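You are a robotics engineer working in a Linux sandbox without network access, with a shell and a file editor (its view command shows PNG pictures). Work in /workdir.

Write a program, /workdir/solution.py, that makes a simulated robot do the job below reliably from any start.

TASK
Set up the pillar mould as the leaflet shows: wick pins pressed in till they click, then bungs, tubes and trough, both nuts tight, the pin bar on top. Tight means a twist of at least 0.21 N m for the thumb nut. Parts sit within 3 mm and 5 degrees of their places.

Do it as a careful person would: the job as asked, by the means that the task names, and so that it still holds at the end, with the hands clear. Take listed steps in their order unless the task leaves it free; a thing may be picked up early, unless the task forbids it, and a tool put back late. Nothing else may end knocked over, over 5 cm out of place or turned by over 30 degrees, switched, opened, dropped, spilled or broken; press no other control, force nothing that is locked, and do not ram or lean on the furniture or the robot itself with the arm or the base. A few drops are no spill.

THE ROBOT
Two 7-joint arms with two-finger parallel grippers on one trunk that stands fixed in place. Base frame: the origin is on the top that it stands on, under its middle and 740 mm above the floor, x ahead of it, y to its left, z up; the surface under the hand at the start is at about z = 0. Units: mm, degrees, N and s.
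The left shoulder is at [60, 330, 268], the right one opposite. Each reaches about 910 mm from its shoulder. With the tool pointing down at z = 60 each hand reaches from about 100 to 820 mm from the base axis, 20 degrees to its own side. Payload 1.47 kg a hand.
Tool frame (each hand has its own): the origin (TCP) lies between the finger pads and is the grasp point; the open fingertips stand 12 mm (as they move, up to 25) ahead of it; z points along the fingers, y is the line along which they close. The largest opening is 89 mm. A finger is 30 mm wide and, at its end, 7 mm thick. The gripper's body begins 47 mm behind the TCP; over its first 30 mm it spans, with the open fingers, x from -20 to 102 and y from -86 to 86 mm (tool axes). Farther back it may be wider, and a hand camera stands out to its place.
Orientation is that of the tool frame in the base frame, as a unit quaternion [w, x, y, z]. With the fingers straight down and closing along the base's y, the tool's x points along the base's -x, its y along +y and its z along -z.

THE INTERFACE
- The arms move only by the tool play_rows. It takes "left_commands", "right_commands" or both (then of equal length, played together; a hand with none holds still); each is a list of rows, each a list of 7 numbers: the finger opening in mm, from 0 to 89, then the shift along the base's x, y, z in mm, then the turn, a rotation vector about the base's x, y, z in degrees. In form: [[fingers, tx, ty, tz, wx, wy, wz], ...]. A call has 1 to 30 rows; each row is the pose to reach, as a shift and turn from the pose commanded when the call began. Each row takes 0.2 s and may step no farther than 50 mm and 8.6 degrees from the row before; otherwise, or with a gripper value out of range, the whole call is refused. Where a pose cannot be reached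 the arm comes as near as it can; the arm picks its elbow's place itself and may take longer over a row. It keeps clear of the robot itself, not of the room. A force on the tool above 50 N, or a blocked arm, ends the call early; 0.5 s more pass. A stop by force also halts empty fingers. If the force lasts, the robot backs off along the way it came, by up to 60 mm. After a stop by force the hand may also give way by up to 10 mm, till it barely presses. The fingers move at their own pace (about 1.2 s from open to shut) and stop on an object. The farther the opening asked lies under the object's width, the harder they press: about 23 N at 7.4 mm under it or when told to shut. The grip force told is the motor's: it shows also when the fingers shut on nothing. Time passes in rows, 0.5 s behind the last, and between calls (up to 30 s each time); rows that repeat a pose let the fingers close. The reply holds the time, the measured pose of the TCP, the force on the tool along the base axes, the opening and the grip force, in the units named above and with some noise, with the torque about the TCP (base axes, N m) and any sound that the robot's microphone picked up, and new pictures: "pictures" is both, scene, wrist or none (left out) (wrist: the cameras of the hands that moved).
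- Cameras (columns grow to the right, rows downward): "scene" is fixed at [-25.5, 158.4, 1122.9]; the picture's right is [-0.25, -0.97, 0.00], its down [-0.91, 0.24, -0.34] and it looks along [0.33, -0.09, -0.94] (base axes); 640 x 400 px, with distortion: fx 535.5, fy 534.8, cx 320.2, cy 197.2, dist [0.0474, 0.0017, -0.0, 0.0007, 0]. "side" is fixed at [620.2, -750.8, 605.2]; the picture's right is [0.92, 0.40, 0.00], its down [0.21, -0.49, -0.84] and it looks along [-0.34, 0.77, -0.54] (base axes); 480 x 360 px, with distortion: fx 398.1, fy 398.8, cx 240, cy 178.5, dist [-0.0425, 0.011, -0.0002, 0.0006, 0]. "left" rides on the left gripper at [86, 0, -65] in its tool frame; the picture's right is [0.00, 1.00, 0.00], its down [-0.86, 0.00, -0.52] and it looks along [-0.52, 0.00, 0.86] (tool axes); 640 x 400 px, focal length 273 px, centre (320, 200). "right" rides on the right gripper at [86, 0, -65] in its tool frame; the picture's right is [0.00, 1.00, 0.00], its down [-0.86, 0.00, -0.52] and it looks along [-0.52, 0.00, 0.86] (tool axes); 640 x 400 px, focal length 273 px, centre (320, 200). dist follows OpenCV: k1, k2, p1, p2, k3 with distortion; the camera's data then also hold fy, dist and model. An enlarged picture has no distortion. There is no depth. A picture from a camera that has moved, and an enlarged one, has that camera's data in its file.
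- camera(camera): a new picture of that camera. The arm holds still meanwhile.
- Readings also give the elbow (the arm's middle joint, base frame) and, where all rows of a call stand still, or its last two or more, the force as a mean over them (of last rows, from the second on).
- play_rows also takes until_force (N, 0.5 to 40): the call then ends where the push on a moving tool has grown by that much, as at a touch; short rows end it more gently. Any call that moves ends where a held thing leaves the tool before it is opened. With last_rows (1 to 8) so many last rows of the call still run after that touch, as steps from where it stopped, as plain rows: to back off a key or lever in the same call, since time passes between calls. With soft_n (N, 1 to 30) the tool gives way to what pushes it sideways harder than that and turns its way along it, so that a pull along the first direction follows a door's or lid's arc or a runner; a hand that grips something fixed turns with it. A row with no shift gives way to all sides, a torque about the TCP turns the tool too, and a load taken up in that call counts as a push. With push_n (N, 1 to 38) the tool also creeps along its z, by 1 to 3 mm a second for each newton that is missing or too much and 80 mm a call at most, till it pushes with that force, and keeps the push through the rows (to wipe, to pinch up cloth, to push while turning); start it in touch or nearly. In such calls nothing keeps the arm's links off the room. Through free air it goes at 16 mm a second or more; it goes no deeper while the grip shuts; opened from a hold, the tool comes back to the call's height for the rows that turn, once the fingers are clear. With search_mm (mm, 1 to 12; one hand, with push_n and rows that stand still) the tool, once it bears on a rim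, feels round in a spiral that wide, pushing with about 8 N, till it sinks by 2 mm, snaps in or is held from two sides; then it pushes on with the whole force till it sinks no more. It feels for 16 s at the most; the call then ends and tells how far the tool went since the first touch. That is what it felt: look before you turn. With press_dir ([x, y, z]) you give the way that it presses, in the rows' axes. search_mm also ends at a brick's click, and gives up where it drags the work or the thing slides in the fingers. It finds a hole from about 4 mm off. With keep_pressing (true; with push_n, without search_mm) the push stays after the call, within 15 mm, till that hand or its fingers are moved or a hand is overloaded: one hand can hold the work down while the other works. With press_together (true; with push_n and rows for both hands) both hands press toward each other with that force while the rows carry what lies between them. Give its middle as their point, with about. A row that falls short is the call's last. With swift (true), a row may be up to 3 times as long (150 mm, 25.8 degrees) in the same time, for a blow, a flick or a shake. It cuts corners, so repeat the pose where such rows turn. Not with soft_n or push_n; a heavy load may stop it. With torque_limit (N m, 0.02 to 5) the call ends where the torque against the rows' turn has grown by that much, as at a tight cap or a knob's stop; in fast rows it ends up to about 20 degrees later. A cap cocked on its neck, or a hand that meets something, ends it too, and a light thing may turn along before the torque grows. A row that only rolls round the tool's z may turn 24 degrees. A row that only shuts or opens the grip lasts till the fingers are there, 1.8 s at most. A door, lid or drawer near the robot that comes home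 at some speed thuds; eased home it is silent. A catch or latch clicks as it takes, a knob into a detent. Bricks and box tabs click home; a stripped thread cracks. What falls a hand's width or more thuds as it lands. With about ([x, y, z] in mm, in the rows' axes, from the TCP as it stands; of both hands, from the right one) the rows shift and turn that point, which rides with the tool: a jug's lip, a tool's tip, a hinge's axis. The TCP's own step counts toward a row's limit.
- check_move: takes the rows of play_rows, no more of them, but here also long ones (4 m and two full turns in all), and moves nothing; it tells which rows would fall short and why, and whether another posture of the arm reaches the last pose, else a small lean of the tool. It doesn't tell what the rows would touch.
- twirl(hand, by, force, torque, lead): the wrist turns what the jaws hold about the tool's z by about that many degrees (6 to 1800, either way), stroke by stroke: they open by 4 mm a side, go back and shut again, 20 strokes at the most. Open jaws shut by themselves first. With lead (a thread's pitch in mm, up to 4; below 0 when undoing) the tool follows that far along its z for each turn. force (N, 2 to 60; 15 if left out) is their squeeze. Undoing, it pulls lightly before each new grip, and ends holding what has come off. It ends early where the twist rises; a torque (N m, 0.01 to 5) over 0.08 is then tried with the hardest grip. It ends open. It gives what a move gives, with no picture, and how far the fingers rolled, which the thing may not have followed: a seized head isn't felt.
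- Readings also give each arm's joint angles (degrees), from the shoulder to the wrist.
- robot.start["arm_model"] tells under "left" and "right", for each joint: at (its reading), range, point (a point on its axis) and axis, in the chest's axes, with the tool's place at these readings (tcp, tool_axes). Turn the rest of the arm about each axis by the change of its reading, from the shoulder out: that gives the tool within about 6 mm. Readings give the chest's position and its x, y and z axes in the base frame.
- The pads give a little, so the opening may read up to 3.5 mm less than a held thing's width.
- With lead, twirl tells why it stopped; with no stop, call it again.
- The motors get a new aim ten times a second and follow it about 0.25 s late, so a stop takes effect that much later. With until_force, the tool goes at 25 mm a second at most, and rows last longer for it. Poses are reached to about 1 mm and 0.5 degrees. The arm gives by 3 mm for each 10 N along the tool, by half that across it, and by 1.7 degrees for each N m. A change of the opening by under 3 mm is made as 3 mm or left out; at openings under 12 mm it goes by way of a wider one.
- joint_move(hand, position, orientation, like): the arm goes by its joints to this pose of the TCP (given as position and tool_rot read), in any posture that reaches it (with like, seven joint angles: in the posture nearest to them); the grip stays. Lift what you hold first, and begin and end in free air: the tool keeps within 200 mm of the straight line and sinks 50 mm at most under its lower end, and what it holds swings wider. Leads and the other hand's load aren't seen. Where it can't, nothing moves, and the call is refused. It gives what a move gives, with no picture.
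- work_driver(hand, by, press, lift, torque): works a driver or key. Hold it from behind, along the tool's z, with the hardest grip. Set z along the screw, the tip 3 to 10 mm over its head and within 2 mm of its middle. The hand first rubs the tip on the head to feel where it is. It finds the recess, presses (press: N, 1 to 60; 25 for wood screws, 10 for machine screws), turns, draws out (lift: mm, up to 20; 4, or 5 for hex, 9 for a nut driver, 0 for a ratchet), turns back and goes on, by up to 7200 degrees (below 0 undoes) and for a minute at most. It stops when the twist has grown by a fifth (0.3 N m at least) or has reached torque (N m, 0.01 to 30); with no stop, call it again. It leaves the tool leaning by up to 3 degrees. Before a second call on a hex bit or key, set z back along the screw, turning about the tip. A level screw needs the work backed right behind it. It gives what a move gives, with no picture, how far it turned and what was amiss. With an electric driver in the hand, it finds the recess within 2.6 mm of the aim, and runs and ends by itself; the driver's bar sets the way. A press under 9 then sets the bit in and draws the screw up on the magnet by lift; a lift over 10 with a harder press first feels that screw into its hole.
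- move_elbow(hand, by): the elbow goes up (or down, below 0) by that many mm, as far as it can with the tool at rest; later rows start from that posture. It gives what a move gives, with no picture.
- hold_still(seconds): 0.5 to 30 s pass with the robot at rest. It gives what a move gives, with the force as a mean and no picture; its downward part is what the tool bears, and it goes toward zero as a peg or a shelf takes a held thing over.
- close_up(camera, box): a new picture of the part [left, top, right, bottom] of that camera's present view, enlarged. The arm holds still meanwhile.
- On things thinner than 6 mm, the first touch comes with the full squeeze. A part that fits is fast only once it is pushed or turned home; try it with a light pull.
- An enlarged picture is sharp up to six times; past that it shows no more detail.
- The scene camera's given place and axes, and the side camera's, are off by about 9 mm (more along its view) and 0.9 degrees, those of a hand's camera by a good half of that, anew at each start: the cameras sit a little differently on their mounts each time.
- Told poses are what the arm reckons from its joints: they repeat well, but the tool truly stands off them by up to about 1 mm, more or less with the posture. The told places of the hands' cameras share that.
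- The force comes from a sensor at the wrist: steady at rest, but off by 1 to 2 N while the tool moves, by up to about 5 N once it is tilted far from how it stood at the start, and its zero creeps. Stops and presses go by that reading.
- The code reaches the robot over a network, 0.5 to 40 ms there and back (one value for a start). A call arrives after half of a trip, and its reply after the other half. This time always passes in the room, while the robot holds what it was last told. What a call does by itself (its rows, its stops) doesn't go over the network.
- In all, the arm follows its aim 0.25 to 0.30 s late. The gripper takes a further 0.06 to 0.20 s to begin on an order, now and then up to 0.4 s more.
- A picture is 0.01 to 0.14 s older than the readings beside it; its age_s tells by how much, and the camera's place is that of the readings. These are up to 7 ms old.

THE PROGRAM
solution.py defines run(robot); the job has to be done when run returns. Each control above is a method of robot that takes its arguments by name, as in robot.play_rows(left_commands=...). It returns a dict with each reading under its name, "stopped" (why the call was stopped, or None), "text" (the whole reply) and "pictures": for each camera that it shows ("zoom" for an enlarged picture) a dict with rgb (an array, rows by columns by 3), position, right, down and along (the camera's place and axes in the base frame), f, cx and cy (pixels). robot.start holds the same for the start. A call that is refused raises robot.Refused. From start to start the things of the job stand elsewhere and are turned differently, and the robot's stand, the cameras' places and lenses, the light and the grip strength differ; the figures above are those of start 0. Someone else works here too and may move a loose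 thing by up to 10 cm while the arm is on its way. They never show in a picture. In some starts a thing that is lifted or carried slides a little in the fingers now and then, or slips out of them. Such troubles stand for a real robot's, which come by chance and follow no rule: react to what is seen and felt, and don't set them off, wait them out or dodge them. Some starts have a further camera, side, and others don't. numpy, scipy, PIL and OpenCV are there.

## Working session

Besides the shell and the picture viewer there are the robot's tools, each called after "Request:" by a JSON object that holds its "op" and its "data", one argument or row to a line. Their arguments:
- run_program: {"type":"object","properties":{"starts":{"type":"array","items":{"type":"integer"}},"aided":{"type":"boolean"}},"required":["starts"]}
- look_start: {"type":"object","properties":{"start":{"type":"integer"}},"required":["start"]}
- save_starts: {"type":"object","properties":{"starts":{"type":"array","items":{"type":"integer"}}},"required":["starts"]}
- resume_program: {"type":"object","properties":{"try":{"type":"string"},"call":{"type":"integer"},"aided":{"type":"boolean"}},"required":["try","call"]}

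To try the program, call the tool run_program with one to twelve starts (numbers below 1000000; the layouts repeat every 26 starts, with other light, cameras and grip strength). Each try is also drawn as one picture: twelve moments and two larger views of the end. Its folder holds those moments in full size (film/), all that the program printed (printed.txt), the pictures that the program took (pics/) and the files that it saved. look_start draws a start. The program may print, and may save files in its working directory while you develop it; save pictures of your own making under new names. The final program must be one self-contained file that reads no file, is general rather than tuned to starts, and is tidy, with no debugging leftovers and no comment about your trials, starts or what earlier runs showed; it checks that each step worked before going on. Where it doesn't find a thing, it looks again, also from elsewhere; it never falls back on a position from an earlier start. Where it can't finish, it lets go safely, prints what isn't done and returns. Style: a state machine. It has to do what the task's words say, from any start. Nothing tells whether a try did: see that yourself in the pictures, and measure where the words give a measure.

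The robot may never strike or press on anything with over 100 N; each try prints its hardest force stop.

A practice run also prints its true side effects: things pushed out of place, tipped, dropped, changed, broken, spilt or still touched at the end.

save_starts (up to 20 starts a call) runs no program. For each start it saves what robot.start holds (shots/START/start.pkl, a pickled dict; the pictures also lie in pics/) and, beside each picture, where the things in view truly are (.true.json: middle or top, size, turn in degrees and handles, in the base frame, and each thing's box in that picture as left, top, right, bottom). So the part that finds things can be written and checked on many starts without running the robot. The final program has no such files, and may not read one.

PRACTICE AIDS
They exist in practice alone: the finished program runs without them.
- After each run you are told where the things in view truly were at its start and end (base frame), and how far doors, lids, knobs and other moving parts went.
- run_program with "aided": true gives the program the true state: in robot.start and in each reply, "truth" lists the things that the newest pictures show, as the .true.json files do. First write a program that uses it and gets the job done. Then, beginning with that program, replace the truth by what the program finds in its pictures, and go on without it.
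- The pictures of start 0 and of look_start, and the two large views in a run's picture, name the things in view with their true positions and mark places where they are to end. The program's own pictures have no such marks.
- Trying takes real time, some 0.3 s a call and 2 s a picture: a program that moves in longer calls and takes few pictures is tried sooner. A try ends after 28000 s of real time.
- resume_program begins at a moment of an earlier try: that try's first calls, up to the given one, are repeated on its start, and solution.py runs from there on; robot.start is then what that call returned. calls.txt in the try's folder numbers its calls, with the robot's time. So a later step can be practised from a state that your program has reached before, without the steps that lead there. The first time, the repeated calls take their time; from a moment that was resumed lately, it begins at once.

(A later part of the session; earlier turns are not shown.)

```bash
cd /workdir && cat src/e_upright.py; sed -n 1,300p src/f_job.py
```

```text
class Rescuer(Planner):
    """Plans for things that have fallen: stand them up, or first lay them where there is room for that."""
    STATIONS = {PIN: (105, 118, 90, 67, 40), BUNG: (3,), TUBE: (62, 45, 75, 25), NUT: (18,)}    # where along it a part is gripped
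    SINKS = {PIN: (12, 8, 5), BUNG: (13, 8, 3, -1.5), TUBE: (13, 8, 3, -2), NUT: (12, 8, 2, -2)}    # how far the fingertips go under that
    TIPPINGS = {PIN: (0,), BUNG: (12, 28), TUBE: (0,), NUT: (0, 10)}                            # how far from upright it may be left

    def turns(self, thing):
        """Ways to hold and tip the thing, as (cost, yaw, lean, tipping, whether that raises it)."""
        tilt, kind = thing.tilt(), thing.kind
        across = [(thing.yaw, 1), (thing.yaw + 180, -1)]
        every = [(yaw, way) for yaw in range(0, 360, 20) for way in (1, -1)]
        amounts = [(0, 85), (4, 70)] if tilt > 135 else [(short / 4, max(tilt - short, 0)) for short in self.TIPPINGS[kind]]
        for lean in (35, 25, 15, 0, -15, -30, -45, -55) + (45, 8, -8) * (kind is PIN):
            for (yaw, way), (cost, amount) in product(every if tilt > 160 else across, amounts):
                end = lean + way * amount
                if -66 < end < 60 and (thing.sure or kind is not PIN):
                    yield cost + max(abs(lean + 8), abs(end + 8)) / 5 - 9, yaw, lean, way * amount, True
            for yaw, way in every[::2] if kind in BORES else across:
                askew = abs(wrap(yaw - thing.yaw, 180)) * (tilt < 160)
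                yield 25 + abs(lean) / 4 + 0.1 * askew, yaw, lean, way * (tilt - 90) * (kind is PIN), False

    def is_firm(self, thing, pad, tool, raises):
        """Whether the pads have enough of the thing when its gripped point is at this place from the fingertips."""
        if thing.kind is PIN:
            shaft = pad + np.arange(-30, 30)[:, None] * (thing.axis @ tool)
            return np.count_nonzero((np.abs(shaft[:, 0]) < 15) & (shaft[:, 2] < 0)) > 13
        return abs(pad[0]) < 12.5 and pad[2] < -3 or not (pad[0] or raises)

    def grips(self, thing):
        """Plans without a hand or an end for every grip that clears the things round it, the best first."""
        kind, points, ranked = thing.kind, self.room.obstacles(thing, thing, 180), []
        for side in (thing, thing.end_for_end()) if kind is TUBE else (thing,):
            for (cost, yaw, lean, tipping, raises), station in product(self.turns(side), self.STATIONS[kind]):
                if raises and station < {PIN: 85, TUBE: 40}.get(kind, 0):
                    continue
                tool, point = attitude(yaw, lean), side.point(z=station)
                deepest = max(point[2] - self.room.floor(point) - 1.5, 2)
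                cost += abs(station - (self.STATIONS[kind][0] if raises else kind.height / 2)) / 8
                sinks = {min(sink, deepest) for sink in self.SINKS[kind]}
                for sink, play, slide in product(sinks, (14, 8), (0, -7, 7) if kind in BORES else (0,)):
                    inset, opening = sink / (abs(tool[2, 0]) - tool[2, 2]), kind.width + play
                    pad = np.array([np.sign(lean) * (15 - inset), 0, -inset]) + slide * heading(yaw) @ tool
                    grip = point - tool @ (pad + [0, 0, finger_reach(kind.width)])
                    if self.is_firm(side, pad, tool, raises) and grip[2] - hand_depths(tool, opening)[1] > 8:
                        room = min(hand_clearance(points[points[:, 2] > point[2] - sink + 0.5], grip, tool, opening), 10)
                        if room >= 1.5:
                            ranked.append((cost - room + (abs(slide) - play - sink) / 2,
                                           Rescue(None, side, lean, yaw, 0.0, room, None, grip, opening, tipping)))
        return [plan for _, plan in sorted(ranked, key=lambda one: one[0])]

    def allows(self, hand, place, tool, points):
        """Whether the hand can come straight down to this pose."""
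        high = at(place, CARRY_HEIGHT)
        return (all(self.room.admits(hand, spot, tool, np.zeros(3)) for spot in (place, high))
                and min(hand_clearance(points, place + rise * UP, tool, 20) for rise in (40, 70, 100)) > 0
                and self.room.wrist_is_clear(hand, place, tool, points) and self.room.staging(hand, high, tool) is not None)

    def moved(self, plan, tool):
        """The held thing with the TCP at the origin and the tool turned to this attitude."""
        spin = tool @ attitude(plan.yaw, plan.lean).T
        return Fallen(spin @ (plan.thing.centre - plan.grip), bearing(spin @ plan.thing.axis), plan.thing.kind, spin @ plan.thing.axis)

    def into_socket(self, plan):
        for slot in sorted((slot for slot in SOCKETS if (PIN, slot) not in self.room.fitted), key=abs):
            target = self.room.seated(PIN, slot)
            points = self.room.obstacles(target, None, 400)
            for way in (90, -90, 70, -70, 110, -110, 50, -50, 130, -130, 30, -30, 150, -150):
                tool = attitude(target.yaw + way, plan.end_lean)
                place = target.centre - self.moved(plan, tool).centre
                if hand_clearance(points, place, tool, PIN.opening) > self.FAIR and self.allows(plan.hand, place, tool, points):
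                    return replace(plan, end_yaw=target.yaw + way, slot=slot)
        return None

    def onto_rest(self, plan, known_as):
        """A plan that lays the pin across a long thing, where the fingers can get a deep enough grip to raise it."""
        rests = [other for other in (self.room.block, *self.room.loose) if other.kind.long]
        places = [(rest, share * (rest.kind.length - 60), rest.yaw + way) for share, way, rest in
                  product((0.1, -0.1, 0.3, -0.3, 0.5, -0.5), (90, -90, 60, -60, 120, -120), rests)]
        for rest, along, yaw in sorted(places, key=lambda one: abs(wrap(one[2] - one[0].yaw - 90, 180)) - one[0].kind.width / 4):
            middle = rest.point(along, rest.kind.height + PIN.width / 2)
            laid = Fallen(middle - PIN.height / 2 * heading(yaw), yaw, PIN, heading(yaw), True)
            points, end_yaw = self.room.obstacles(laid, known_as, 400), yaw + plan.yaw - plan.thing.yaw
            tool, above = attitude(end_yaw, plan.end_lean), points[points[:, 2] > middle[2] - 1.5]
            drop = middle - self.moved(plan, tool).middle()
            if (laid.outline_distance(above).min() > 20 and hand_clearance(above, drop, tool, plan.opening + 6) > self.FAIR
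                    and hand_clearance(points, drop + 2 * UP, tool, plan.opening) > 0 and self.allows(plan.hand, drop, tool, points)):
                room = copy(self.room)
                room.loose = [other for other in room.loose if other is not known_as] + [laid]
                if Rescuer(room, self.refused).rescue(laid, onward=True):
                    return replace(plan, end_yaw=end_yaw, spot=laid, drop=drop)
        return None

    def onto_table(self, plan, known_as):
        hand = plan.hand
        within_reach = (spot for spot in self.spots(known_as, 50) if 200 < apart(spot.centre, hand.shoulder) < 560)
        for spot in islice(within_reach, 0, 60, 3):
            points, outward = self.room.obstacles(spot, known_as, 400), hand.azimuth(spot.centre)
            aligned = outward + 180 if plan.tipping else outward + plan.yaw - plan.thing.yaw
            for yaw in aligned + np.array([0, 35, -35, 70, -70]):
                tool = attitude(yaw, plan.end_lean)
                held, (tips, body) = self.moved(plan, tool), hand_depths(tool, plan.opening)
                drop = at(spot.centre - held.middle(), max(tips, -held.surface()[:, 2].min()))
                if (drop[2] - body > 6 and hand_clearance(points, drop, tool, plan.opening) > self.FAIR
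                        and self.allows(hand, drop, tool, points)):
                    return replace(plan, end_yaw=yaw, spot=spot, drop=drop)
        return None

    def rescue(self, thing, onward=False):
        """The best plan for this fallen thing, or None; onward asks for one that takes a pin straight to a socket."""
        points, failed = self.room.obstacles(thing, thing, 400), Counter()
        hands = sorted(self.room.hands, key=lambda hand: abs(apart(thing.middle(), hand.shoulder) - 380))
        for grip, hand in product(self.grips(thing), hands):
            tool, attempt = attitude(grip.yaw, grip.lean), (hand, round(grip.yaw), grip.lean, grip.tipping)
            raised = self.moved(grip, attitude(0, grip.end_lean)).tilt() < 1
            if (failed[attempt] < 2 and (raised and grip.room > 4 or not onward) and apart(grip.grip, hand.shoulder) < 760
                    and not self.was_refused(hand, thing, grip.lean, grip.yaw)):
                failed[attempt] += 1
                plan = replace(grip, hand=hand)
                if self.allows(hand, plan.grip, tool, points):
                    plan = self.onto_table(plan, thing) if thing.kind is not PIN else self.into_socket(plan) if raised else self.onto_rest(plan, thing)
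                    if plan:
                        return plan
        return None

    def openings(self, thing, points):
        """Strokes that take the thing past what is round it to where there is more room, as (cost, bearing, length)."""
        under = points[(thing.outline_distance(points) < 0) & (points[:, 2] < thing.middle()[2] + 10), 2]
        level = max(thing.body()[:, 2].min() + 3, under.max(initial=0) + 1)
        beside = points[points[:, 2] > level]
        least = min(thing.outline_distance(beside).min(initial=0), 0) - 1.5
        for way in np.r_[0:360:20, thing.yaw + np.arange(0, 360, 90)]:
            for length in range(5, 80, 5):
                gaps, place = thing.outline_distance(beside - length * heading(way)), thing.middle() + length * heading(way)
                if gaps.min(initial=0) < least:
                    break
                if length in (20, 35, 55, 75) and place[0] > 40:
                    yield 0.1 * length - (gaps - 0.15 * np.minimum(beside[:, 2], 150)).min(initial=45), way, length

    def shove(self, thing):
        """The best plan that moves a thing which cannot be gripped toward the open, or None."""
        points, body = self.room.obstacles(thing, thing, 400), thing.body()
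        near = points[thing.outline_distance(points) < 230]
        hands = sorted(self.room.hands, key=lambda hand: abs(apart(thing.middle(), hand.shoulder) - 380))
        shares = (0.5, 0.15, 0.85) if isinstance(thing, Fallen) and thing.kind in FLANKS else (0.5,)
        options = [(cost + abs(lean) / 6 + 4 * bool(twist % 180) + 12 * abs(share - 0.5) + 1.2 * overlap, way, length, way + twist, lean, share, overlap)
                   for cost, way, length in sorted(self.openings(thing, near))[:24] for twist in (0, 90, 180, 270, 45, 135, 225, 315)
                   for lean in (0, 20, -20, 38, -38, -55) for share in shares for overlap in (0, 10, 22)]
        barred = set()
        for _, way, length, yaw, lean, share, overlap in sorted(options):
            tool, forward, point = attitude(yaw, lean), heading(way), thing.point(z=share * thing.kind.height)
            tip = tool @ [15 * np.sign(lean), 0, finger_reach(0)]
            lane = body[np.abs((body - point) @ heading(way + 90)) < 8]
            back = ((point - lane) @ forward).max() + 3 + 9 * abs(tool[:, 1] @ forward) + 16 * abs(tool[:, 0] @ forward) * (not lean) - overlap
            low = max(self.room.floor(point) + 0.5, lane[:, 2].min() + 0.2 * thing.kind.width - 0.5)
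            starts = at(point - back * forward, low) - tip + np.arange(0, 36 if overlap else 1, 3.0)[:, None] * UP
            free = hand_gaps(body - starts[:, None], tool, 0).min(1) > (-3 if overlap else 1)
            start = starts[free.argmax()]
            stroke = (min(length, 28) if free.argmax() else length + 3) * forward
            higher = near[near[:, 2] > start[2] + tip[2] - 0.3]
            if free.any() and start[2] - hand_depths(tool, 0)[1] > 8 and all(
                    hand_clearance(higher, start + part * stroke, tool, 0) > 1.5 for part in (0, 1, 0.33, 0.66)):
                for hand in hands:
                    attempt = hand, round(yaw % 360 / 10), lean
                    if attempt not in barred and not self.was_refused(hand, thing, lean, yaw):
                        barred.add(attempt)
                        if all(self.allows(hand, place, tool, points) for place in (start, start + stroke)):
                            return Shove(hand, thing, lean, yaw, yaw, 0.0, None, start, stroke, bool(free.argmax()))
        return None
# ---------------------------------------------------------------- the job

NUDGES = sorted(((x, y, 0.0) for x in np.arange(-4.5, 4.6, 1.5) for y in (-1.5, 0.0, 1.5)), key=lambda one: np.hypot(one[0], 1.4 * one[1]))
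LONG_NUDGES = sorted(((x, y, yaw) for x in (0.0, -1.5, 1.5) for y in (0.0, -1.5, 1.5) for yaw in (0.0, -0.6, 0.6)),
                     key=lambda one: np.linalg.norm(np.multiply(one, [1, 1, 2.4])))
PRESSES = ((7, 0, 0), (12, 0, 0), (15, 0, 0), (16, 0, -2), (16, 0, 2), (18, 0, 4), (18, 0, -4), (20, 0, -6), (20, 0, 0), (20, 0, 6),
           (22, 2, 0), (22, -2, 0))
TURNS = {PIN: lambda slot: -abs(slot), TUBE: lambda slot: -slot}    # the order in which the places are filled
FEEDS = {PIN: (19.5, 10, 3), BUNG: (134, 103, 2), TUBE: (19, 12, 6), TROUGH: (109, 101, 4), NUT: (126, 112, 3), BAR: (125, 118, 2.5)}


class Job:
    """The state machine: each state is a method that returns the next one."""

    def __init__(self, robot):
        self.robot, self.sounds = robot, []
        self.left, self.right = self.hands = Hand(robot, "left", self.sounds), Hand(robot, "right", self.sounds)
        self.room = Room(self.hands)
        self.planner = Rescuer(self.room, [])
        self.hand = self.kind = self.slot = self.plan = self.hold = self.target = self.lost = None
        self.parked, self.sprung, self.tries = set(), set(), {}

    def run(self):
        state = self.survey
        while state:
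            try:
                state = state()
            except Slipped:
                state = self.recover
            except (Stuck, self.robot.Refused) as reason:
                print("Stopped:", reason)
                state = None
        self.withdraw()

    def count(self, step, most):
        """Counts the tries at a step, and gives up after too many."""
        self.tries[step] = self.tries.get(step, 0) + 1
        if self.tries[step] > most:
            raise Stuck(f"{step} did not work")

    def note_pops(self, slots):
        """Marks the pins at these places for a check if one was heard to spring out and not to go home again."""
        if self.last_click() == "pop" or self.sounds.count("pop") > self.sounds.count("snap"):
            self.sprung |= {slot for slot in slots if (PIN, slot) in self.room.fitted}
        self.sounds.clear()

    def last_click(self):
        """What was last heard of a pin: "snap" as it goes home, "pop" as it springs out, or None."""
        return next((sound for sound in reversed(self.sounds) if sound in ("snap", "pop")), None)

    # ------------------------------------------------------------ getting about

    def travel(self, hand, place, tool):
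        """Takes the hand to a pose at carrying height or over it, with the other arm out of the way."""
        other = self.right if hand is self.left else self.left
        if other not in self.parked:
            self.park(other)
        self.parked.discard(hand)
        return self.go(hand, place, tool)

    def go(self, hand, place, tool):
        """Rises, draws out to where the arm can swing, swings, and goes in to the pose; False where it falls short."""
        self.leg(hand, hand.move, at(hand.aim, max(hand.aim[2], CARRY_HEIGHT)), hand.aim_tool)
        if apart(hand.aim, place) > 60 or np.linalg.norm(turn_of(tool @ hand.aim_tool.T)) > 20:
            here, there = self.room.staging(hand, hand.aim, hand.aim_tool), self.room.staging(hand, place, tool)
            if there is None:
                return False
            if here is not None:
                self.leg(hand, hand.move, here, hand.aim_tool)
            ways = np.linspace(hand.joints, hand.posture(there, tool), 10)[1:-1]
            if not (all(self.room.arm_is_clear(hand, way) for way in ways) and self.leg(hand, hand.swing, there, tool)):
                angle = -20 * hand.side
                self.leg(hand, hand.swing, at(hand.shoulder + 330 * heading(angle), CARRY_HEIGHT + 20), attitude(angle + 180))
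                if not self.leg(hand, hand.swing, there, tool):
                    return False
        return self.leg(hand, hand.move, place, tool)

    def leg(self, hand, move, place, tool):
        arrived = hand.is_at(place, tool) or move(place, tool)
        if not arrived and hand.stopped:
            self.count("keeping the arms clear", 2)
        return arrived

    def park(self, hand):
        self.go(hand, *self.room.outlook(hand, 70, lean=0))
        self.parked.add(hand)

    def withdraw(self):
        for hand in self.hands:
            try:
                if hand.loaded:
                    hand.loaded = False
                    hand.feel(at(hand.aim, 25), force=3)
                    hand.grip(self.kind.opening)
                if hand not in self.parked:
                    self.park(hand)
            except (Stuck, self.robot.Refused) as reason:
                print("Stopped:", reason)
        missing = [f"{kind.name} at {slot:+.0f}" for kind in ORDER for slot in kind.slots if (kind, slot) not in self.room.fitted]
        print("Not done: " + ", ".join(missing) if missing else "The mould is set up.")

    # ------------------------------------------------------------ looking

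    def look_round(self, hand, angles):
        views = []
        for outward in angles:
            self.go(hand, *self.room.outlook(hand, outward, 330 if outward < -60 else 380))
            views.append(hand.look())
            if hand is self.left and not self.room.base:
                self.room.edge = max(self.room.edge, table_edge(views) - 12)
        hand.wood = np.median([view.wood[:2] for view in views], axis=0)
        for view in views:
            view.wood[:2] = hand.wood
        return views

    def overview(self):
        """Pictures of the whole table."""
        views = []
        for hand in self.hands:
            self.travel(hand, *self.room.outlook(hand, 70))
            views += self.look_round(hand, (70, 28, -15, -42, -75))
        return views

    def go_round(self, place):
        """Takes an open hand to three poses that look at this place, and yields it at each."""
        hand, poses = self.planner.vantages(place)
        for pose in poses:
            if self.travel(hand, *pose):
                if hand.opening < 70:
                    hand.grip(70)
                yield hand

    def view_round(self, place, span):
        """Enlarged pictures of a place from three sides."""
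        return [hand.look(place, span) for hand in self.go_round(place)]

    def calibrate(self, hand, earlier):
        """Fits the camera's mount and the base's pose to the sockets, seen from five sides."""
        base, views = self.room.base, []
        middle = base.point(min(SOCKETS[1:-1], key=lambda along: apart(base.point(along), hand.shoulder)))
        for way, z, lean in ((180, 280, 0), (80, 175, 0), (180, 175, -25), (280, 175, 0), (240, 132, 0)):
            tool = attitude(hand.azimuth(middle) + way, lean)
            if not views:
                self.travel(hand, at(middle, z), tool)
            hand.move(at(middle, max(z, 175)), tool)
            if z >= 175 or hand.feel(at(middle, z)):
                views.append(hand.look(at(middle, BASE.marks.z), 0.46 * (z + 70)))
        hand.move(at(middle, CARRY_HEIGHT))
        for slack in (22, 3):
            sightings = [(view, [(along, view.project(centre)) for along, centre in find_marks(view, base, BASE.marks, slack)])
                         for view in views]
            if sum(bool(pixels) for _, pixels in sightings) < 3:
                raise Stuck("the base's sockets cannot be made out")
            hand.mount, base, misfit = adjust(sightings, base, hand.mount)
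        if misfit > 1.0:
            raise Stuck("the views of the base's sockets disagree")
        self.room.base = Thing(base.centre, base.yaw, BASE)
        for view in earlier:
            view.set_mount(hand.mount)

    def take_stock(self, views):
        """Notes where the loose things are that these views show."""
        room = self.room
        centre, half = np.array([300.0, room.edge - 625, 0.0]), (380, 640)
        if not room.leaflet:
            behind = Pose(room.base.centre + [170, 0, 0], 90.0)
            room.leaflet = next((pose for pose in search(LEAFLET, views, behind.centre, (65, 110)) if abs(pose.yaw - 90) < 15), behind)
        room.loose = [thing for thing in room.loose if thing.kind is PIN or isinstance(thing, Fallen) or thing.centre[2]]
        for kind in (TROUGH, BAR, BLOCK, TUBE, BUNG, NUT):
            wanted = 1 if kind is BLOCK else room.missing(kind)
            for pose in self.unclaimed(search(kind, views, centre, half), kind)[:wanted]:
                if kind is BLOCK and room.block:
                    self.shift(room.block, pose)
                elif kind is BLOCK:
                    room.block = Thing(pose.centre, pose.yaw, BLOCK)
                    room.loose += [Thing(pose.point(along, PIN_FOOT), pose.yaw, PIN) for along in BLOCK.marks.places]
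                else:
                    room.loose.append(Thing(pose.centre, pose.yaw, kind))

    def unclaimed(self, poses, kind, known_as=None):
        """Those of the poses that no other known thing accounts for."""
        others = [other for other in self.room.standing() if other is not known_as and (kind is not BLOCK or other.kind not in (PIN, BLOCK))]
        return [pose for pose in poses
                if all(other.outline_distance(pose.centre) > 6 or other.point(z=other.kind.height)[2] < pose.centre[2] + 6 for other in others)]

    def shift(self, thing, pose):
        """Takes a new pose for a thing; the block's pins go with it."""
        yaw = thing.yaw + wrap(pose.yaw - thing.yaw, 180)
        if thing is self.room.block:
            for pin in (other for other in self.room.loose if other.kind is PIN and not isinstance(other, Fallen)):
                along = (pin.centre - thing.centre) @ heading(thing.yaw)
                pin.centre, pin.yaw = Pose(pose.centre, yaw).point(along, PIN_FOOT), yaw
        thing.centre, thing.yaw = pose.centre, yaw

    def sight(self, thing):
        """Looks for the thing round its known place, and notes where it is; False where it doesn't show."""
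        view = self.hand.look(thing.point(z=thing.kind.height), 125 + thing.kind.length / 3)
        poses = self.unclaimed(search(thing.kind, [view], thing.centre, 115, 0.4), thing.kind, thing)
        for pose in poses:
            if apart(pose.centre, thing.centre) < 9 and abs(wrap(pose.yaw - thing.yaw, 180)) < 6:
                return True
        if poses:
            self.shift(thing, poses[0])
        return bool(poses)

    def gauge(self, pose, marks, near, slack):
        """The pose as its marks round the place near give it, or None."""
        span = 1.6 * marks.radius + slack + (8 if len(marks.places) == 1 else 50)
        return measure(self.hand.look(at(near, pose.centre[2] + marks.z), span), pose, marks, slack)

    def mould_marks(self):
        """The marks that show on the mould before the present part is on."""
        free = tuple(slot for slot in SOCKETS if (self.kind, slot) not in self.room.fitted or self.kind is PIN)
        if self.kind in (PIN, BUNG, TUBE):
            return replace(FLANGES if self.kind is TUBE else BASE.marks, places=free)
        if self.kind is TROUGH:
            return Marks(SOCKETS, TUBE.seat + TUBE.height, TUBE.marks.radius, dark)
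        return replace(TROUGH.marks, z=TROUGH.seat + TROUGH.marks.z, shade=dark)

    def check_base(self):
        """Measures where the base stands now; where its marks don't show, it is taken to be where it was."""
        base, marks = self.room.base, self.mould_marks()
        pose = self.gauge(base, marks, base.point(np.clip(self.slot, -100, 100)), 6)
        if not pose:
            view = self.hand.look()
            moved = [Pose(pose.centre, base.yaw + wrap(pose.yaw - base.yaw, 180)) for pose in search(BASE, [view], base.centre, 115, 0.3)[:1]]
            pose = next(filter(None, (measure(view, guess, marks, slack) for guess, slack in zip([base] + moved, (6, 16)))), base)
        base.centre, base.yaw = pose.centre, pose.yaw

    def leads(self, kind, place):
        """Places to look for a lost thing: where it was, where the whole table shows its like, and ever farther round."""
        yield place
        centre, half = np.array([300.0, self.room.edge - 615, 0.0]), (380, 640)
        poses = []
        if kind is not PIN:
            views = self.overview()
            for like in (kind, LYING_TUBE) if kind is TUBE else (kind,):
                poses += search(like, views, centre, half, 0.25)[:len(kind.slots) + 3]
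        yield from sorted((pose.centre for pose in poses if not self.room.accounts_for(Thing(pose.centre, pose.yaw, kind))), key=lambda lead: apart(lead, place))
        for radius, count in ((190, 6), (380, 10)):
            for lead in place + radius * heading(np.arange(count) * 360 / count):
                if (np.abs(lead - centre)[:2] < half).all():
                    yield lead

    def examine(self, kind, place):
        """The thing of this kind round the place that is not yet accounted for, as two rounds of pictures show it, or None."""
        def found(centre, half, strictness):
            views = self.view_round(centre, 0.6 * half + 0.4 * max(kind.length, kind.height) + 20)
            return [thing for thing in locate(kind, views, centre, half, strictness) if not self.room.accounts_for(thing)]

        likely = found(at(place, 12), 130, 0.85 if kind in FLANKS else 0.55)
        return next((thing for lead in likely[:2] for thing in found(lead.middle(), 45, 1.0)), None)

    def pointing(self, pin):
        """The way that a lying pin points, from close pictures of both its ends: the longer, the surer."""
        ends = [(pin.middle() + way * PIN.height / 2 * pin.axis, way * pin.axis) for way in (1, -1)]
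        return sum((outward * pointedness(hand.look(end, 20), end, outward) / 2
                    for hand in self.go_round(pin.middle()) for end, outward in ends), np.zeros(3))

    def lose(self, kind, place, pointing=np.zeros(3)):
        self.lost = kind, at(place, 0), pointing
        return self.hunt

    def doubt(self, thing):
        """Forgets a thing that is not as it was taken to be, and sets out to find it again."""
        self.room.loose.remove(thing)
        return self.lose(thing.kind, thing.middle(), thing.axis * thing.sure if isinstance(thing, Fallen) else np.zeros(3))

    # ------------------------------------------------------------ states

    def survey(self):
        seen = {self.right: self.look_round(self.right, (-15, 28, 70))}
        self.parked.add(self.right)
        seen[self.left] = self.look_round(self.left, (-15, 28, 70, -42, -75))
        poses = search(BASE, sum(seen.values(), []), np.array([330.0, 0.0, 0.0]), (300, 600))
        if not poses:
            raise Stuck("the mould's base is not to be seen")
        self.room.base = Thing(poses[0].centre, poses[0].yaw, BASE)
        self.calibrate(self.left, seen[self.left])
        self.room.edge = table_edge(seen[self.left])
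        self.park(self.left)
        self.parked.discard(self.right)
        seen[self.right] += self.look_round(self.right, (-42, -75))
        self.calibrate(self.right, seen[self.right])
        self.take_stock(sum(seen.values(), []))
        return self.choose

    def look_again(self):
        self.take_stock(self.overview())
        return self.lose(self.kind, self.room.base.centre) if self.room.missing(self.kind) else self.choose

    def hunt(self):
        """Finds a lost thing, and notes how it lies or that it has dropped into its place."""
        room, (kind, place, pointing) = self.room, self.lost
        thing = next(filter(None, (self.examine(kind, lead) for lead in self.leads(kind, place))), None)
        if thing:
            slot = min(kind.slots, key=lambda slot: apart(thing.middle(), room.base.point(slot)))
            miss = thing.middle() - room.seated(kind, slot).middle()
            if kind not in (PIN, NUT) and not isinstance(thing, Fallen) and np.hypot(*miss[:2]) < 5 and (abs(miss[2]) < 3 or kind is BUNG):
                room.fitted.add((kind, slot))
```

```bash
cd /workdir && sed -n 300,640p src/f_job.py
```

```text
                room.fitted.add((kind, slot))
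            elif kind is PIN and isinstance(thing, Fallen):
                room.loose.append(room.settled(thing, pointing + self.pointing(thing)))
            else:
                room.loose.append(thing)
        return self.choose

    def choose(self):
        room, planner = self.room, self.planner
        self.note_pops(SOCKETS)
        if self.sprung:
            return self.reseat
        todo = [(kind, slot) for kind in ORDER for slot in sorted(kind.slots, key=TURNS.get(kind)) if (kind, slot) not in room.fitted]
        if not todo:
            return None
        self.kind, self.slot = todo[0]
        self.count(f"fitting the {self.kind.name} at {self.slot:+.0f}", 24)
        self.plan = next(filter(None, self.plans()), None)
        if not self.plan:
            self.count(f"finding a {self.kind.name} within reach for {self.slot:+.0f}", 2)
            return self.look_again
        self.hand, self.kind = self.plan.hand, self.plan.thing.kind
        return {Rescue: self.take_up, Shove: self.shove}.get(type(self.plan), self.approach)

    def plans(self):
        """What may be done next, the most pressing first."""
        planner = self.planner
        for thing in self.room.loose:
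            if isinstance(thing, Fallen):
                yield planner.rescue(thing) or planner.shove(thing)
        yield planner.make_room(self.kind) or planner.plan(self.kind, self.slot)
        yield from (planner.shove(thing) for thing in self.room.loose if thing.kind is self.kind is not PIN and not isinstance(thing, Fallen))

    def approach(self):
        plan, hand = self.plan, self.hand
        tool = attitude(plan.yaw, plan.lean)
        if not self.travel(hand, grasp_path(plan.thing, tool)[0], tool):
            return self.refuse()
        hand.grip(plan.thing.kind.opening)
        shown = self.room.block if self.kind is PIN else plan.thing
        before = shown.centre
        if not self.sight(shown):
            return self.look_again if self.kind is PIN else self.doubt(shown)
        if shown.centre is not before:
            return self.choose
        return self.grasp

    def refuse(self):
        """Drops a plan that the arm cannot follow."""
        self.planner.refused.append((self.hand, self.plan.lean, self.plan.thing.middle(), self.plan.yaw))
        return self.choose

    def grasp(self):
        plan, hand, kind, thing = self.plan, self.hand, self.kind, self.plan.thing
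        tool = attitude(plan.yaw, plan.lean)
        high, over, grip = grasp_path(thing, tool)
        if not hand.reaches([high, over, grip], tool):
            return self.refuse()
        shown, empty = self.room.block if kind is PIN else thing, False
        if hand.feel(over, tool):
            pose = self.gauge(shown, shown.kind.marks, thing.centre, 11 if shown.kind.long else 8)
            if pose:
                self.shift(shown, pose)
                if kind.long:
                    tool = attitude(plan.yaw + wrap(thing.yaw - plan.yaw, 180), plan.lean)
                high, over, grip = grasp_path(thing, tool)
                if hand.feel(over, tool) and hand.feel(grip, tool, 3, 3):
                    hand.grip(max(kind.gap - 14, 0))
                    if abs(hand.gap - kind.gap) < 2.8:
                        return self.lift
                    empty = True
                    hand.grip(kind.opening)
        hindered, touched = "out of reach" in hand.text or "was blocked" in hand.text, hand.touched
        hand.move(at(hand.aim, max(hand.aim[2], over[2])))
        hand.move(high)
        if hindered or touched:
            self.refuse()
        return self.doubt(thing) if empty or kind is not PIN and not hindered else self.choose

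    def lift(self):
        hand, thing = self.hand, self.plan.thing
        pose = Pose(thing.centre - hand.tool[:, 1] * ((thing.centre - hand.place) @ hand.tool[:, 1]), thing.yaw)
        pose = self.kind.marks and self.gauge(pose, self.kind.marks, pose.centre, 3) or pose
        self.hold = Pose(hand.tool.T @ (pose.centre - hand.place), pose.yaw - yaw_of(hand.tool))
        self.room.loose.remove(thing)
        hand.loaded = True
        high, over, _ = grasp_path(thing, hand.aim_tool)
        hand.move(over, step=10)
        hand.move(high)
        return self.set_down if self.plan.spot else self.carry

    def take_up(self):
        """Grips a fallen thing where it lies, and lifts it."""
        plan, hand, thing = self.plan, self.hand, self.plan.thing
        tool, high = attitude(plan.yaw, plan.lean), at(plan.grip, CARRY_HEIGHT)
        hand.grip(plan.opening)
        if not (self.travel(hand, high, tool) and hand.reaches([plan.grip], tool)):
            return self.refuse()
        known = min((other for other in self.room.loose if other.kind is thing.kind), key=lambda other: apart(other.middle(), thing.middle()))
        if hand.feel(plan.grip + 25 * UP, tool):
            hand.feel(plan.grip - 1.5 * UP, tool, 3, 2)
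        if hand.place[2] < plan.grip[2] + 4:
            if hand.touched and thing.kind is PIN:
                hand.move(hand.aim - 2 * UP)    # else the fingertips ride up over the pin
            hand.grip(max(thing.kind.gap - 14, 0))
            if hand.opening + 2.5 < hand.gap < thing.kind.width + 3:
                self.hold = Pose(hand.tool.T @ (thing.centre - hand.place) * [1, 0, 1])
                self.room.loose.remove(known)
                hand.loaded = True
                hand.move(hand.aim + 30 * UP, step=10)
                hand.move(high)
                self.slot = self.slot if plan.spot else plan.slot
                return self.stand if plan.spot else self.carry
            hand.grip(plan.opening)
        hand.move(at(hand.aim, CARRY_HEIGHT))
        self.refuse()
        return self.doubt(known)

    def stand(self):
        """Lowers the thing that was taken up till it meets its rest, lets it settle, and goes to see how it stands."""
        plan, hand = self.plan, self.hand
        tool = attitude(plan.end_yaw, plan.end_lean)
        if not self.travel(hand, at(plan.drop, CARRY_HEIGHT), tool):
            self.refuse()
        if hand.feel(at(hand.aim, plan.drop[2] + 25)):
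            hand.feel(at(hand.aim, plan.drop[2] - (2 if self.kind is PIN else 8)), force=2.5, step=2)
        place = hand.place + plan.spot.middle() - plan.drop
        hand.grip(plan.opening + 6)
        hand.move(hand.aim + 40 * UP, step=10)
        hand.move(at(hand.aim, CARRY_HEIGHT))
        return self.lose(self.kind, place, plan.spot.axis if self.kind is PIN else np.zeros(3))

    def shove(self):
        """Moves a thing toward the open with the shut fingers, and goes to see where it is then."""
        plan, hand = self.plan, self.hand
        tool = attitude(plan.yaw, plan.lean)
        self.refuse()
        hand.grip(0)
        if not (self.travel(hand, at(plan.start, CARRY_HEIGHT), tool) and hand.reaches([plan.start, plan.start + plan.stroke], tool)):
            return self.choose
        if hand.feel(plan.start + 25 * UP, tool):
            hand.feel(plan.start - 8 * UP * plan.on_top, tool, 3, 2)
        if hand.place[2] < plan.start[2] + 12:
            if hand.touched and plan.on_top:
                hand.wipe(plan.stroke, 5)
            else:
                hand.feel(hand.aim + plan.stroke, force=6, step=4)
        hand.move(at(hand.aim, CARRY_HEIGHT))
        return self.doubt(plan.thing)

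    def held(self):
        """Where the thing in the hand is."""
        return Pose(self.hand.place + self.hand.tool @ self.hold.centre, yaw_of(self.hand.tool) + self.hold.yaw)

    def has_slid(self):
        """Whether the held thing's marks show that it has moved in the fingers."""
        pose = self.held()
        if self.kind is PIN:
            return False
        seen = self.gauge(pose, self.kind.marks, pose.centre, 6)
        return not seen or apart(seen.centre, pose.centre) > 1.3 or abs(wrap(seen.yaw - pose.yaw)) > 0.6

    def set_down(self):
        """Stands the held thing on the table: on the spot that was planned, where it came from, or on another free one."""
        plan, hand = self.plan, self.hand
        known = [(spot, yaw) for spot, yaw in ((plan.spot, plan.end_yaw), (plan.thing, plan.yaw)) if spot and not spot.centre[2]]
        for spot, yaw in chain(known, islice(self.planner.landings(hand, plan.thing, plan.end_lean), 0, 40, 8)):
            tool = attitude(yaw, plan.end_lean)
            high, over, grip = grasp_path(spot, tool)
            if self.travel(hand, high, tool) and hand.reaches([over, grip], tool):
                if hand.feel(over + 20 * UP):
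                    hand.feel(at(over, (spot.centre - tool @ self.hold.centre)[2] - 4), force=3, step=2)
                if hand.touched and self.held().centre[2] < 26:
                    thing = Thing(at(self.held().centre, 0), self.held().yaw, self.kind)
                    self.room.loose.append(thing)
                    hand.grip(self.kind.opening)
                    hand.move(at(hand.aim, hand.aim[2] + over[2] - grip[2]))
                    hand.move(high)
                    return self.doubt(thing) if self.kind is PIN else self.choose
                hand.move(high)
            self.planner.refused.append((hand, plan.lean, spot.centre, yaw))
        raise Stuck(f"the {self.kind.name} cannot be set down")

    def over_slot(self, foot):
        """The pose of the tool that holds the part over its place with its foot at this height."""
        yaw = self.plan.end_yaw
        if self.kind.long:
            yaw += wrap(self.target.yaw - self.hold.yaw - yaw, 180)
        tool = attitude(yaw, self.plan.end_lean)
        return at(self.target.centre, foot) - tool @ self.hold.centre, tool

    def carry(self):
        """Takes the part over its place, and measures that place afresh."""
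        hand, kind, base = self.hand, self.kind, self.room.base
        self.target = self.room.seated(kind, self.slot, 0.0)
        place, tool = self.over_slot(kind.above)
        asides = [way * (100 + kind.width / 2) * heading(base.yaw + 90) * kind.long for way in (1, -1)]
        asides.sort(key=lambda aside: apart(base.centre + aside, self.plan.thing.centre))
        if not any(self.travel(hand, at(place + aside, CARRY_HEIGHT), tool) for aside in asides):
            raise Stuck("the mould is out of reach")
        if not kind.long:
            hand.feel(at(place, max(place[2], 190)), tool)
        if self.has_slid():
            return self.set_down
        self.check_base()
        self.target = self.room.seated(kind, self.slot, 0.0)
        return self.feed

    def feed(self):
        """Lowers the part into its place, feeling round for it where it meets an edge."""
        hand, kind = self.hand, self.kind
        through, bottom, force = FEEDS[kind]
        self.note_pops(SOCKETS)
        if kind.long:
            place, level = self.over_slot(kind.above)
            hand.move(at(place, hand.aim[2]), level)
        for number, (along, across, yaw) in enumerate(LONG_NUDGES if kind.long else NUDGES):
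            place, level = self.over_slot(kind.above)
            top, tool = Pose(place, yaw_of(level)).point(along, 0, across), turn([0, 0, yaw]) @ level
            hand.move(at(top, hand.aim[2]), tool)
            if hand.feel(top, tool):
                hand.move(top, tool)
                if kind is not TUBE or hand.feel(top - (kind.above - bottom - 26) * UP, tool, force):
                    hand.feel(top - (kind.above - bottom) * UP, tool, force, 2 if kind is not BUNG else 3)
                if self.held().centre[2] < through:
                    return {PIN: self.press, NUT: self.tighten}.get(kind, self.let_go)
            early = hand.aim[2] > top[2] - 2
            hand.move(at(hand.aim, max(top[2], hand.aim[2] + 14 * early)), step=15)
            if kind is PIN and (early or number % 6 == 1):
                self.sound_out_pin()
            elif kind is not PIN and self.has_slid():
                break
        hand.move(at(hand.aim, CARRY_HEIGHT))
        return self.set_down

    def sound_out_pin(self):
        """Finds how far the held pin stands out of the fingers by touching the base with it."""
        hand = self.hand
        start = hand.aim
        beside = start + 20 * heading(self.room.base.yaw + 90)
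        hand.feel(beside + 8 * UP)
        if not hand.feel(beside - (self.held().centre[2] + 4) * UP, force=3, step=2.5):
            self.hold.centre = self.hold.centre + hand.tool.T @ UP * (BASE.height - self.held().centre[2])
        hand.move(at(beside, self.over_slot(PIN.above)[0][2]))

    def press(self):
        """Presses the pin home till it clicks, rocking it about its foot where it stands askew."""
        hand, foot = self.hand, at(self.target.centre, PIN.seat)
        tool = self.over_slot(PIN.seat)[1]
        hand.loaded = False
        for force, *angles in PRESSES:
            rock = turn(np.array(angles) @ heading(yaw_of(tool) + np.array([0, 90])))
            hand.push(foot - rock @ tool @ self.hold.centre, rock @ tool, force)
            if self.last_click() == "snap":
                break
        else:
            self.sounds.append("pop")
        return self.let_go

    def tighten(self):
        hand = self.hand
        hand.grip(NUT.opening - 4)
        hand.move(at(hand.aim, 159))
        for _ in range(12):
            hand.twirl(by=720, force=15, torque=0.3, lead=1.5)
            if "rose to the torque" in hand.text:
                return self.let_go
            hand.move(at(hand.aim, max(hand.aim[2], 153.5)))
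        raise Stuck("the nut does not tighten")

    def let_go(self):
        hand, kind = self.hand, self.kind
        if hand.opening < kind.gap + 8:
            hand.grip(kind.opening)
        self.room.fitted.add((kind, self.slot))
        hand.move(at(hand.aim, max(hand.aim[2] + 20, 190)), step=20)
        self.note_pops([self.slot] if kind.slots is SOCKETS else SOCKETS)
        seat = self.room.seated(kind, self.slot)
        marks = replace(FLANGES, places=MIDDLE, z=FLANGES.z - BUNG.seat) if kind is BUNG else kind.marks
        marks = replace(marks, shade=dark) if kind is TROUGH else marks
        seen = seat if kind is PIN else self.gauge(seat, marks, seat.centre, 8)
        hand.move(at(hand.aim, CARRY_HEIGHT))
        if seen and apart(seen.centre, seat.centre) < 4 or kind is NUT:
            return self.choose
        self.room.fitted.remove((kind, self.slot))
        return self.lose(kind, seat.centre)

    def reseat(self):
        """Takes hold of a pin that may have sprung out, tries it with a light pull, and presses it home if it gives."""
        self.kind, self.slot = PIN, self.sprung.pop()
        self.count(f"pressing the pin at {self.slot:+.0f} home", 6)
        pin = self.target = self.room.seated(PIN, self.slot)
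        plan = self.plan = self.planner.on_mould(pin)
        hand, tool = plan.hand, attitude(plan.yaw)
        self.hand = hand
        tops = [kind.seat + kind.height + 4 for kind, slot in self.room.fitted if kind.long or kind is TUBE]
        grip = at(pin.centre, max(PIN.seat + PIN.tip, *tops, 0) + finger_reach(PIN.gap))
        self.travel(hand, at(grip, CARRY_HEIGHT), tool)
        hand.grip(PIN.opening + 10)
        hand.feel(at(grip, 185))
        hand.feel(grip, force=3, step=3)
        self.sounds.clear()
        hand.grip(0)
        self.hold = Pose(hand.tool.T @ (pin.centre - hand.place))
        if hand.gap < PIN.gap / 2:
            self.room.fitted.remove((PIN, self.slot))
            hand.grip(PIN.opening)
            return self.lose(PIN, pin.centre)
        if hand.feel(hand.aim + 3 * UP, force=2.5, step=0.5) or self.last_click() == "pop":
            return self.press
        hand.move(grip)
        return self.let_go

    def recover(self):
        """After a slip: checks whether the thing has dropped into its place or back into its hole, or else looks for it."""
        hand, kind, origin, place = self.hand, self.kind, self.plan.thing, self.held().centre
        print(f"The {kind.name} slipped out of the fingers.")
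        hand.grip(kind.opening)
        if kind is not NUT and not self.plan.spot and apart(place, self.room.base.point(self.slot)) < 10:
            self.sounds.append("pop" if kind is PIN else "")
            return self.let_go
        hand.move(at(hand.aim, CARRY_HEIGHT))
        if kind is PIN and not isinstance(origin, Fallen) and apart(place, origin.centre) < 10:
            self.room.loose.append(origin)
            return self.choose
        return self.lose(kind, place)


def run(robot):
    Job(robot).run()
```

```bash
cd /workdir && ls runs | tail -12; cat b.sh show.sh snap.py inject.txt mkfull.sh build.sh; cat vv.py
```

```text
045_start59
046_start54
047_start1
047_start2
047_start4
048_start28
048_start39
048_start47
049_start70
049_start71
049_start72
049_start73
#!/bin/bash
# b.sh runs : only the unusual lines
for d in "$@"; do ./brief.sh $(basename $d) | sed -E 's/ \{pt [0-9]+ ([-0-9.]+)\}/ \1/g; s/locate //g' | grep -v -E '^[0-9]+: \w+ -?[0-9]+ [lr] \([-0-9 ]+\)( lean-?[0-9]+)?( RELAY)?( \[approach->choose\]| T[0-9.]+| p+| SNAP(, THUD)?@[0-9]+| THUD@[0-9]+| POP@[0-9]+| w[0-9]+!?)*$' | cut -c1-${W:-260}; done
#!/bin/bash
# show.sh from to [width]; env D=run dir
D=${D:-$(ls -d runs/* | tail -1)}
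sed -E "s/.head pan, tilt: \[[^]]*\].,? ?//; s/ \[\]$//" $D/spy.txt | sed 's/T\[[^]]*\]//; s/J\[[^]]*\]//; s/play_r //; s/stopped in row//; s/([a-z]* hand)//; s/until=/u/; s/, / /g' | awk -v a=${1:-0} -v b=${2:-99999} '$1!="#"{n=$1} n>=a && n<=b' | grep -v -E '^[0-9]+ (close_|camera|check_) [lr]$' | cut -c1-${3:-150}
from dv import *
class FR:
    def __init__(s,st): s.start=st
def job_at(run,n):
    D=glob.glob('runs/'+run+'*')[0]; s=int(D.split('start')[-1])
    f=[f for f in sorted(glob.glob(D+'/s0*.pkl')+glob.glob(D+'/s1*.pkl')) if int(f[-8:-4])<=n][-1]; d=pickle.load(open(f,'rb'))
    job=Job(FR(pickle.load(open(f'shots/{s%26}/start.pkl','rb')))); K={k.name:k for k in (BASE,BLOCK,LEAFLET)+ORDER}; R=job.room
    T=lambda t: None if t is None else Fallen(t[0],t[1],K[t[2]],*t[3:]) if len(t)>3 and t[3] is not None else Thing(t[0],t[1],K.get(t[2],LEAFLET))
    R.base,R.block,R.leaflet,R.edge=T(d['base']),T(d['block']),T(d['leaflet']),d['edge']; R.loose=[T(t) for t in d['loose']]; R.fitted={(K[k],s) for k,s in d['fitted']}
    return job,R,job.planner
import os
START=int(os.getcwd().split('start')[-1]); _rng=np.random.default_rng(START+SEED); DOOM=[None]; CLOCK=[0]
_read=Hand.read
def _read2(self,reply):
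    CLOCK[0]=reply['clock']; _read(self,reply)
Hand.read=_read2
_lift=Job.lift
def lift(self):
    left=RATES.get(START,{}); k=self.kind.name; DOOM[0]=None
    if _rng.random()<left.get(k,0): DOOM[0]=CLOCK[0]+6; left[k]*=0.5
    return _lift(self)
Job.lift=lift
def _doomed(name):
    f=getattr(Hand,name)
    def g(self,*a,**k):
        if self.loaded and DOOM[0] and (CLOCK[0]>DOOM[0] or name=='swing'):
            DOOM[0]=None
            if name=='swing': self.move(self.aim+_rng.uniform(0.1,0.85)*(a[0]-self.aim))
            log('NOTE inject'); self.grip(self.gap+8); raise Slipped
        return f(self,*a,**k)
    setattr(Hand,name,g)
for _n in ('move','swing'): _doomed(_n)
_grip=Hand.grip
def _grip2(self,o):
    DOOM[0]=None; _grip(self,o)
Hand.grip=_grip2
_count=Job.count
def _count2(self,step,most):
    if step.startswith('fitting') and _t.time()-self.robot.t0>CAP: raise Stuck('harness time cap')
    _count(self,step,most)
Job.count=_count2
def exp(job): job.run()
#!/bin/bash
# mkfull.sh < body : an experiment from the start; body defines exp(job)
./build.sh; cat until.txt >> solution.py; tee last_exp.txt >> solution.py; cat >> solution.py <<'F'
def run(robot):
    job=Job(Spy(robot)); exp(job); log('END real %.0f'%(_t.time()-job.robot.t0))
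F
#!/bin/bash
# build.sh [snapshot.pkl]  -> solution.py with the debugging harness;  build.sh final -> clean
cd /workdir; cat src/[a-z]_*.py > solution.py
[ "$1" = final ] && exit
cat dbg2.py >> solution.py
python3 -c "import sys; print('RESUME =', repr(open(sys.argv[1],'rb').read()) if len(sys.argv)>1 else None)" $1 >> solution.py
# vv.py run n n n ... -> m.png : views with the marks expected (green) and found (magenta)
from dv import *
import os
D=sorted(glob.glob('runs/'+sys.argv[1]+'*'))[0]; ims=[]
args=sys.argv[2:]; sc=1; cols=2
for a in list(args):
    if a.startswith('s='): sc=float(a[2:]); args.remove(a)
    if a.startswith('c='): cols=int(a[2:]); args.remove(a)
for a in args:
    d=D
    if ':' in a: d=sorted(glob.glob('runs/'+a.split(':')[0]+'*'))[0]; a=a.split(':')[1]
    n=int(a); v=ld(f'{d}/v{n:04d}.pkl'); im=np.ascontiguousarray(255*(v.rgb/255)**0.8,'u1')
    if os.path.exists(f'{d}/m{n:04d}.pkl'):
        c,y,(pl,z,r,sh),sl=pickle.load(open(f'{d}/m{n:04d}.pkl','rb')); P=Pose(c,y); M=Marks(pl,z,r,globals()[sh])
        for al in pl:
            for p in v.project(P.point(al,z)+r*heading(np.arange(0,360,45.))): cv2.circle(im,tuple(int(x) for x in np.clip(p,-99,999)),1,(0,255,0),-1)
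        for al,cc in find_marks(v,P,M,sl):
            for p in v.project(cc+r*heading(np.arange(22,360,45.))): cv2.circle(im,tuple(int(x) for x in p),1,(255,0,255),-1)
    cv2.putText(im,a,(5,20),0,0.7,(255,255,0),2); ims.append(im)
tile(ims,'m.png',cols,sc)
```

```bash
cd /workdir && ./b.sh runs/049_start72 | cut -c1-220 | head -80
```

```text
== 049_start72
62: pin -100 l (327 240) T121.3 T121.9 T113.2 {out 101.2} T120.0 ppp SNAP@97
100: bar 100 r (429 -27) RELAY LEFT@116 no-bar@122 no-bar@131 {bar [131, 134, 137] 484,-35,8/0}
137: pin 100 l (315 276) T122.6 T123.1 T113.9 {out 101.9} T115.2 ppp SNAP@173
229: pin 0 l (276 390) T121.4 T121.8 T113.6 {out 101.6} T114.7 ppp SNAP@263
370: bung 100 l (101 203) lean-30 RELAY BLOCKED@392 T36.2
458: tube 100 r (342 -308) {inject} THUD@476 {tube [491, 494, 497] 420,-80,18/89}
497: tube 100 r (384 -53) lean25 RELAY T46.9 {tube [528, 531, 534] 423,-230,45/0}
619: tube 0 r (102 -153) lean-15 RELAY nomark@634 T92.6
654: tube 0 l (132 -87) {inject} THUD@670 {tube [686, 689, 692] 237,-41,35/90}
692: tube 0 r (280 -25) lean35 RELAY T67.5 {tube [728, 732, 735] 133,-59,45/0}
735: tube 0 l (133 -59) THUD@752 LEFT@752 {tube [772, 776, 779] 130,-61,45/0}
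839: tube -50 r (132 -85) {inject} THUD@854 {tube [869, 873, 876] 188,-61,30/73}
876: tube -50 l (145 -61) lean-30 RELAY REFUSED@889 THUD@895 LEFT@895 {tube [915, 919, 922] 134,-60,45/0}
1006: trough 0 l (228 21) T146.4 {slid} T29.8
1105: nut 160 r (202 -412) lean-15 RELAY THUD@1120 LEFT@1120 {nut [1141, 1145, 1149] 240,-387,15/91}
1149: nut 160 r (238 -399) lean-30 RELAY T30.9 {nut [1185, 1188, 1191] 292,-422,15/93}
1191: nut 160 r (284 -431) lean35 RELAY T26.3 {nut [1224, 1227, 1230] 415,-401,12/0}
1230: nut 160 r (416 -401) nomark@1249 nomark@1250 nomark@1250 T163.8 T163.3 w157 w154 w151 w153! END real 3080
```

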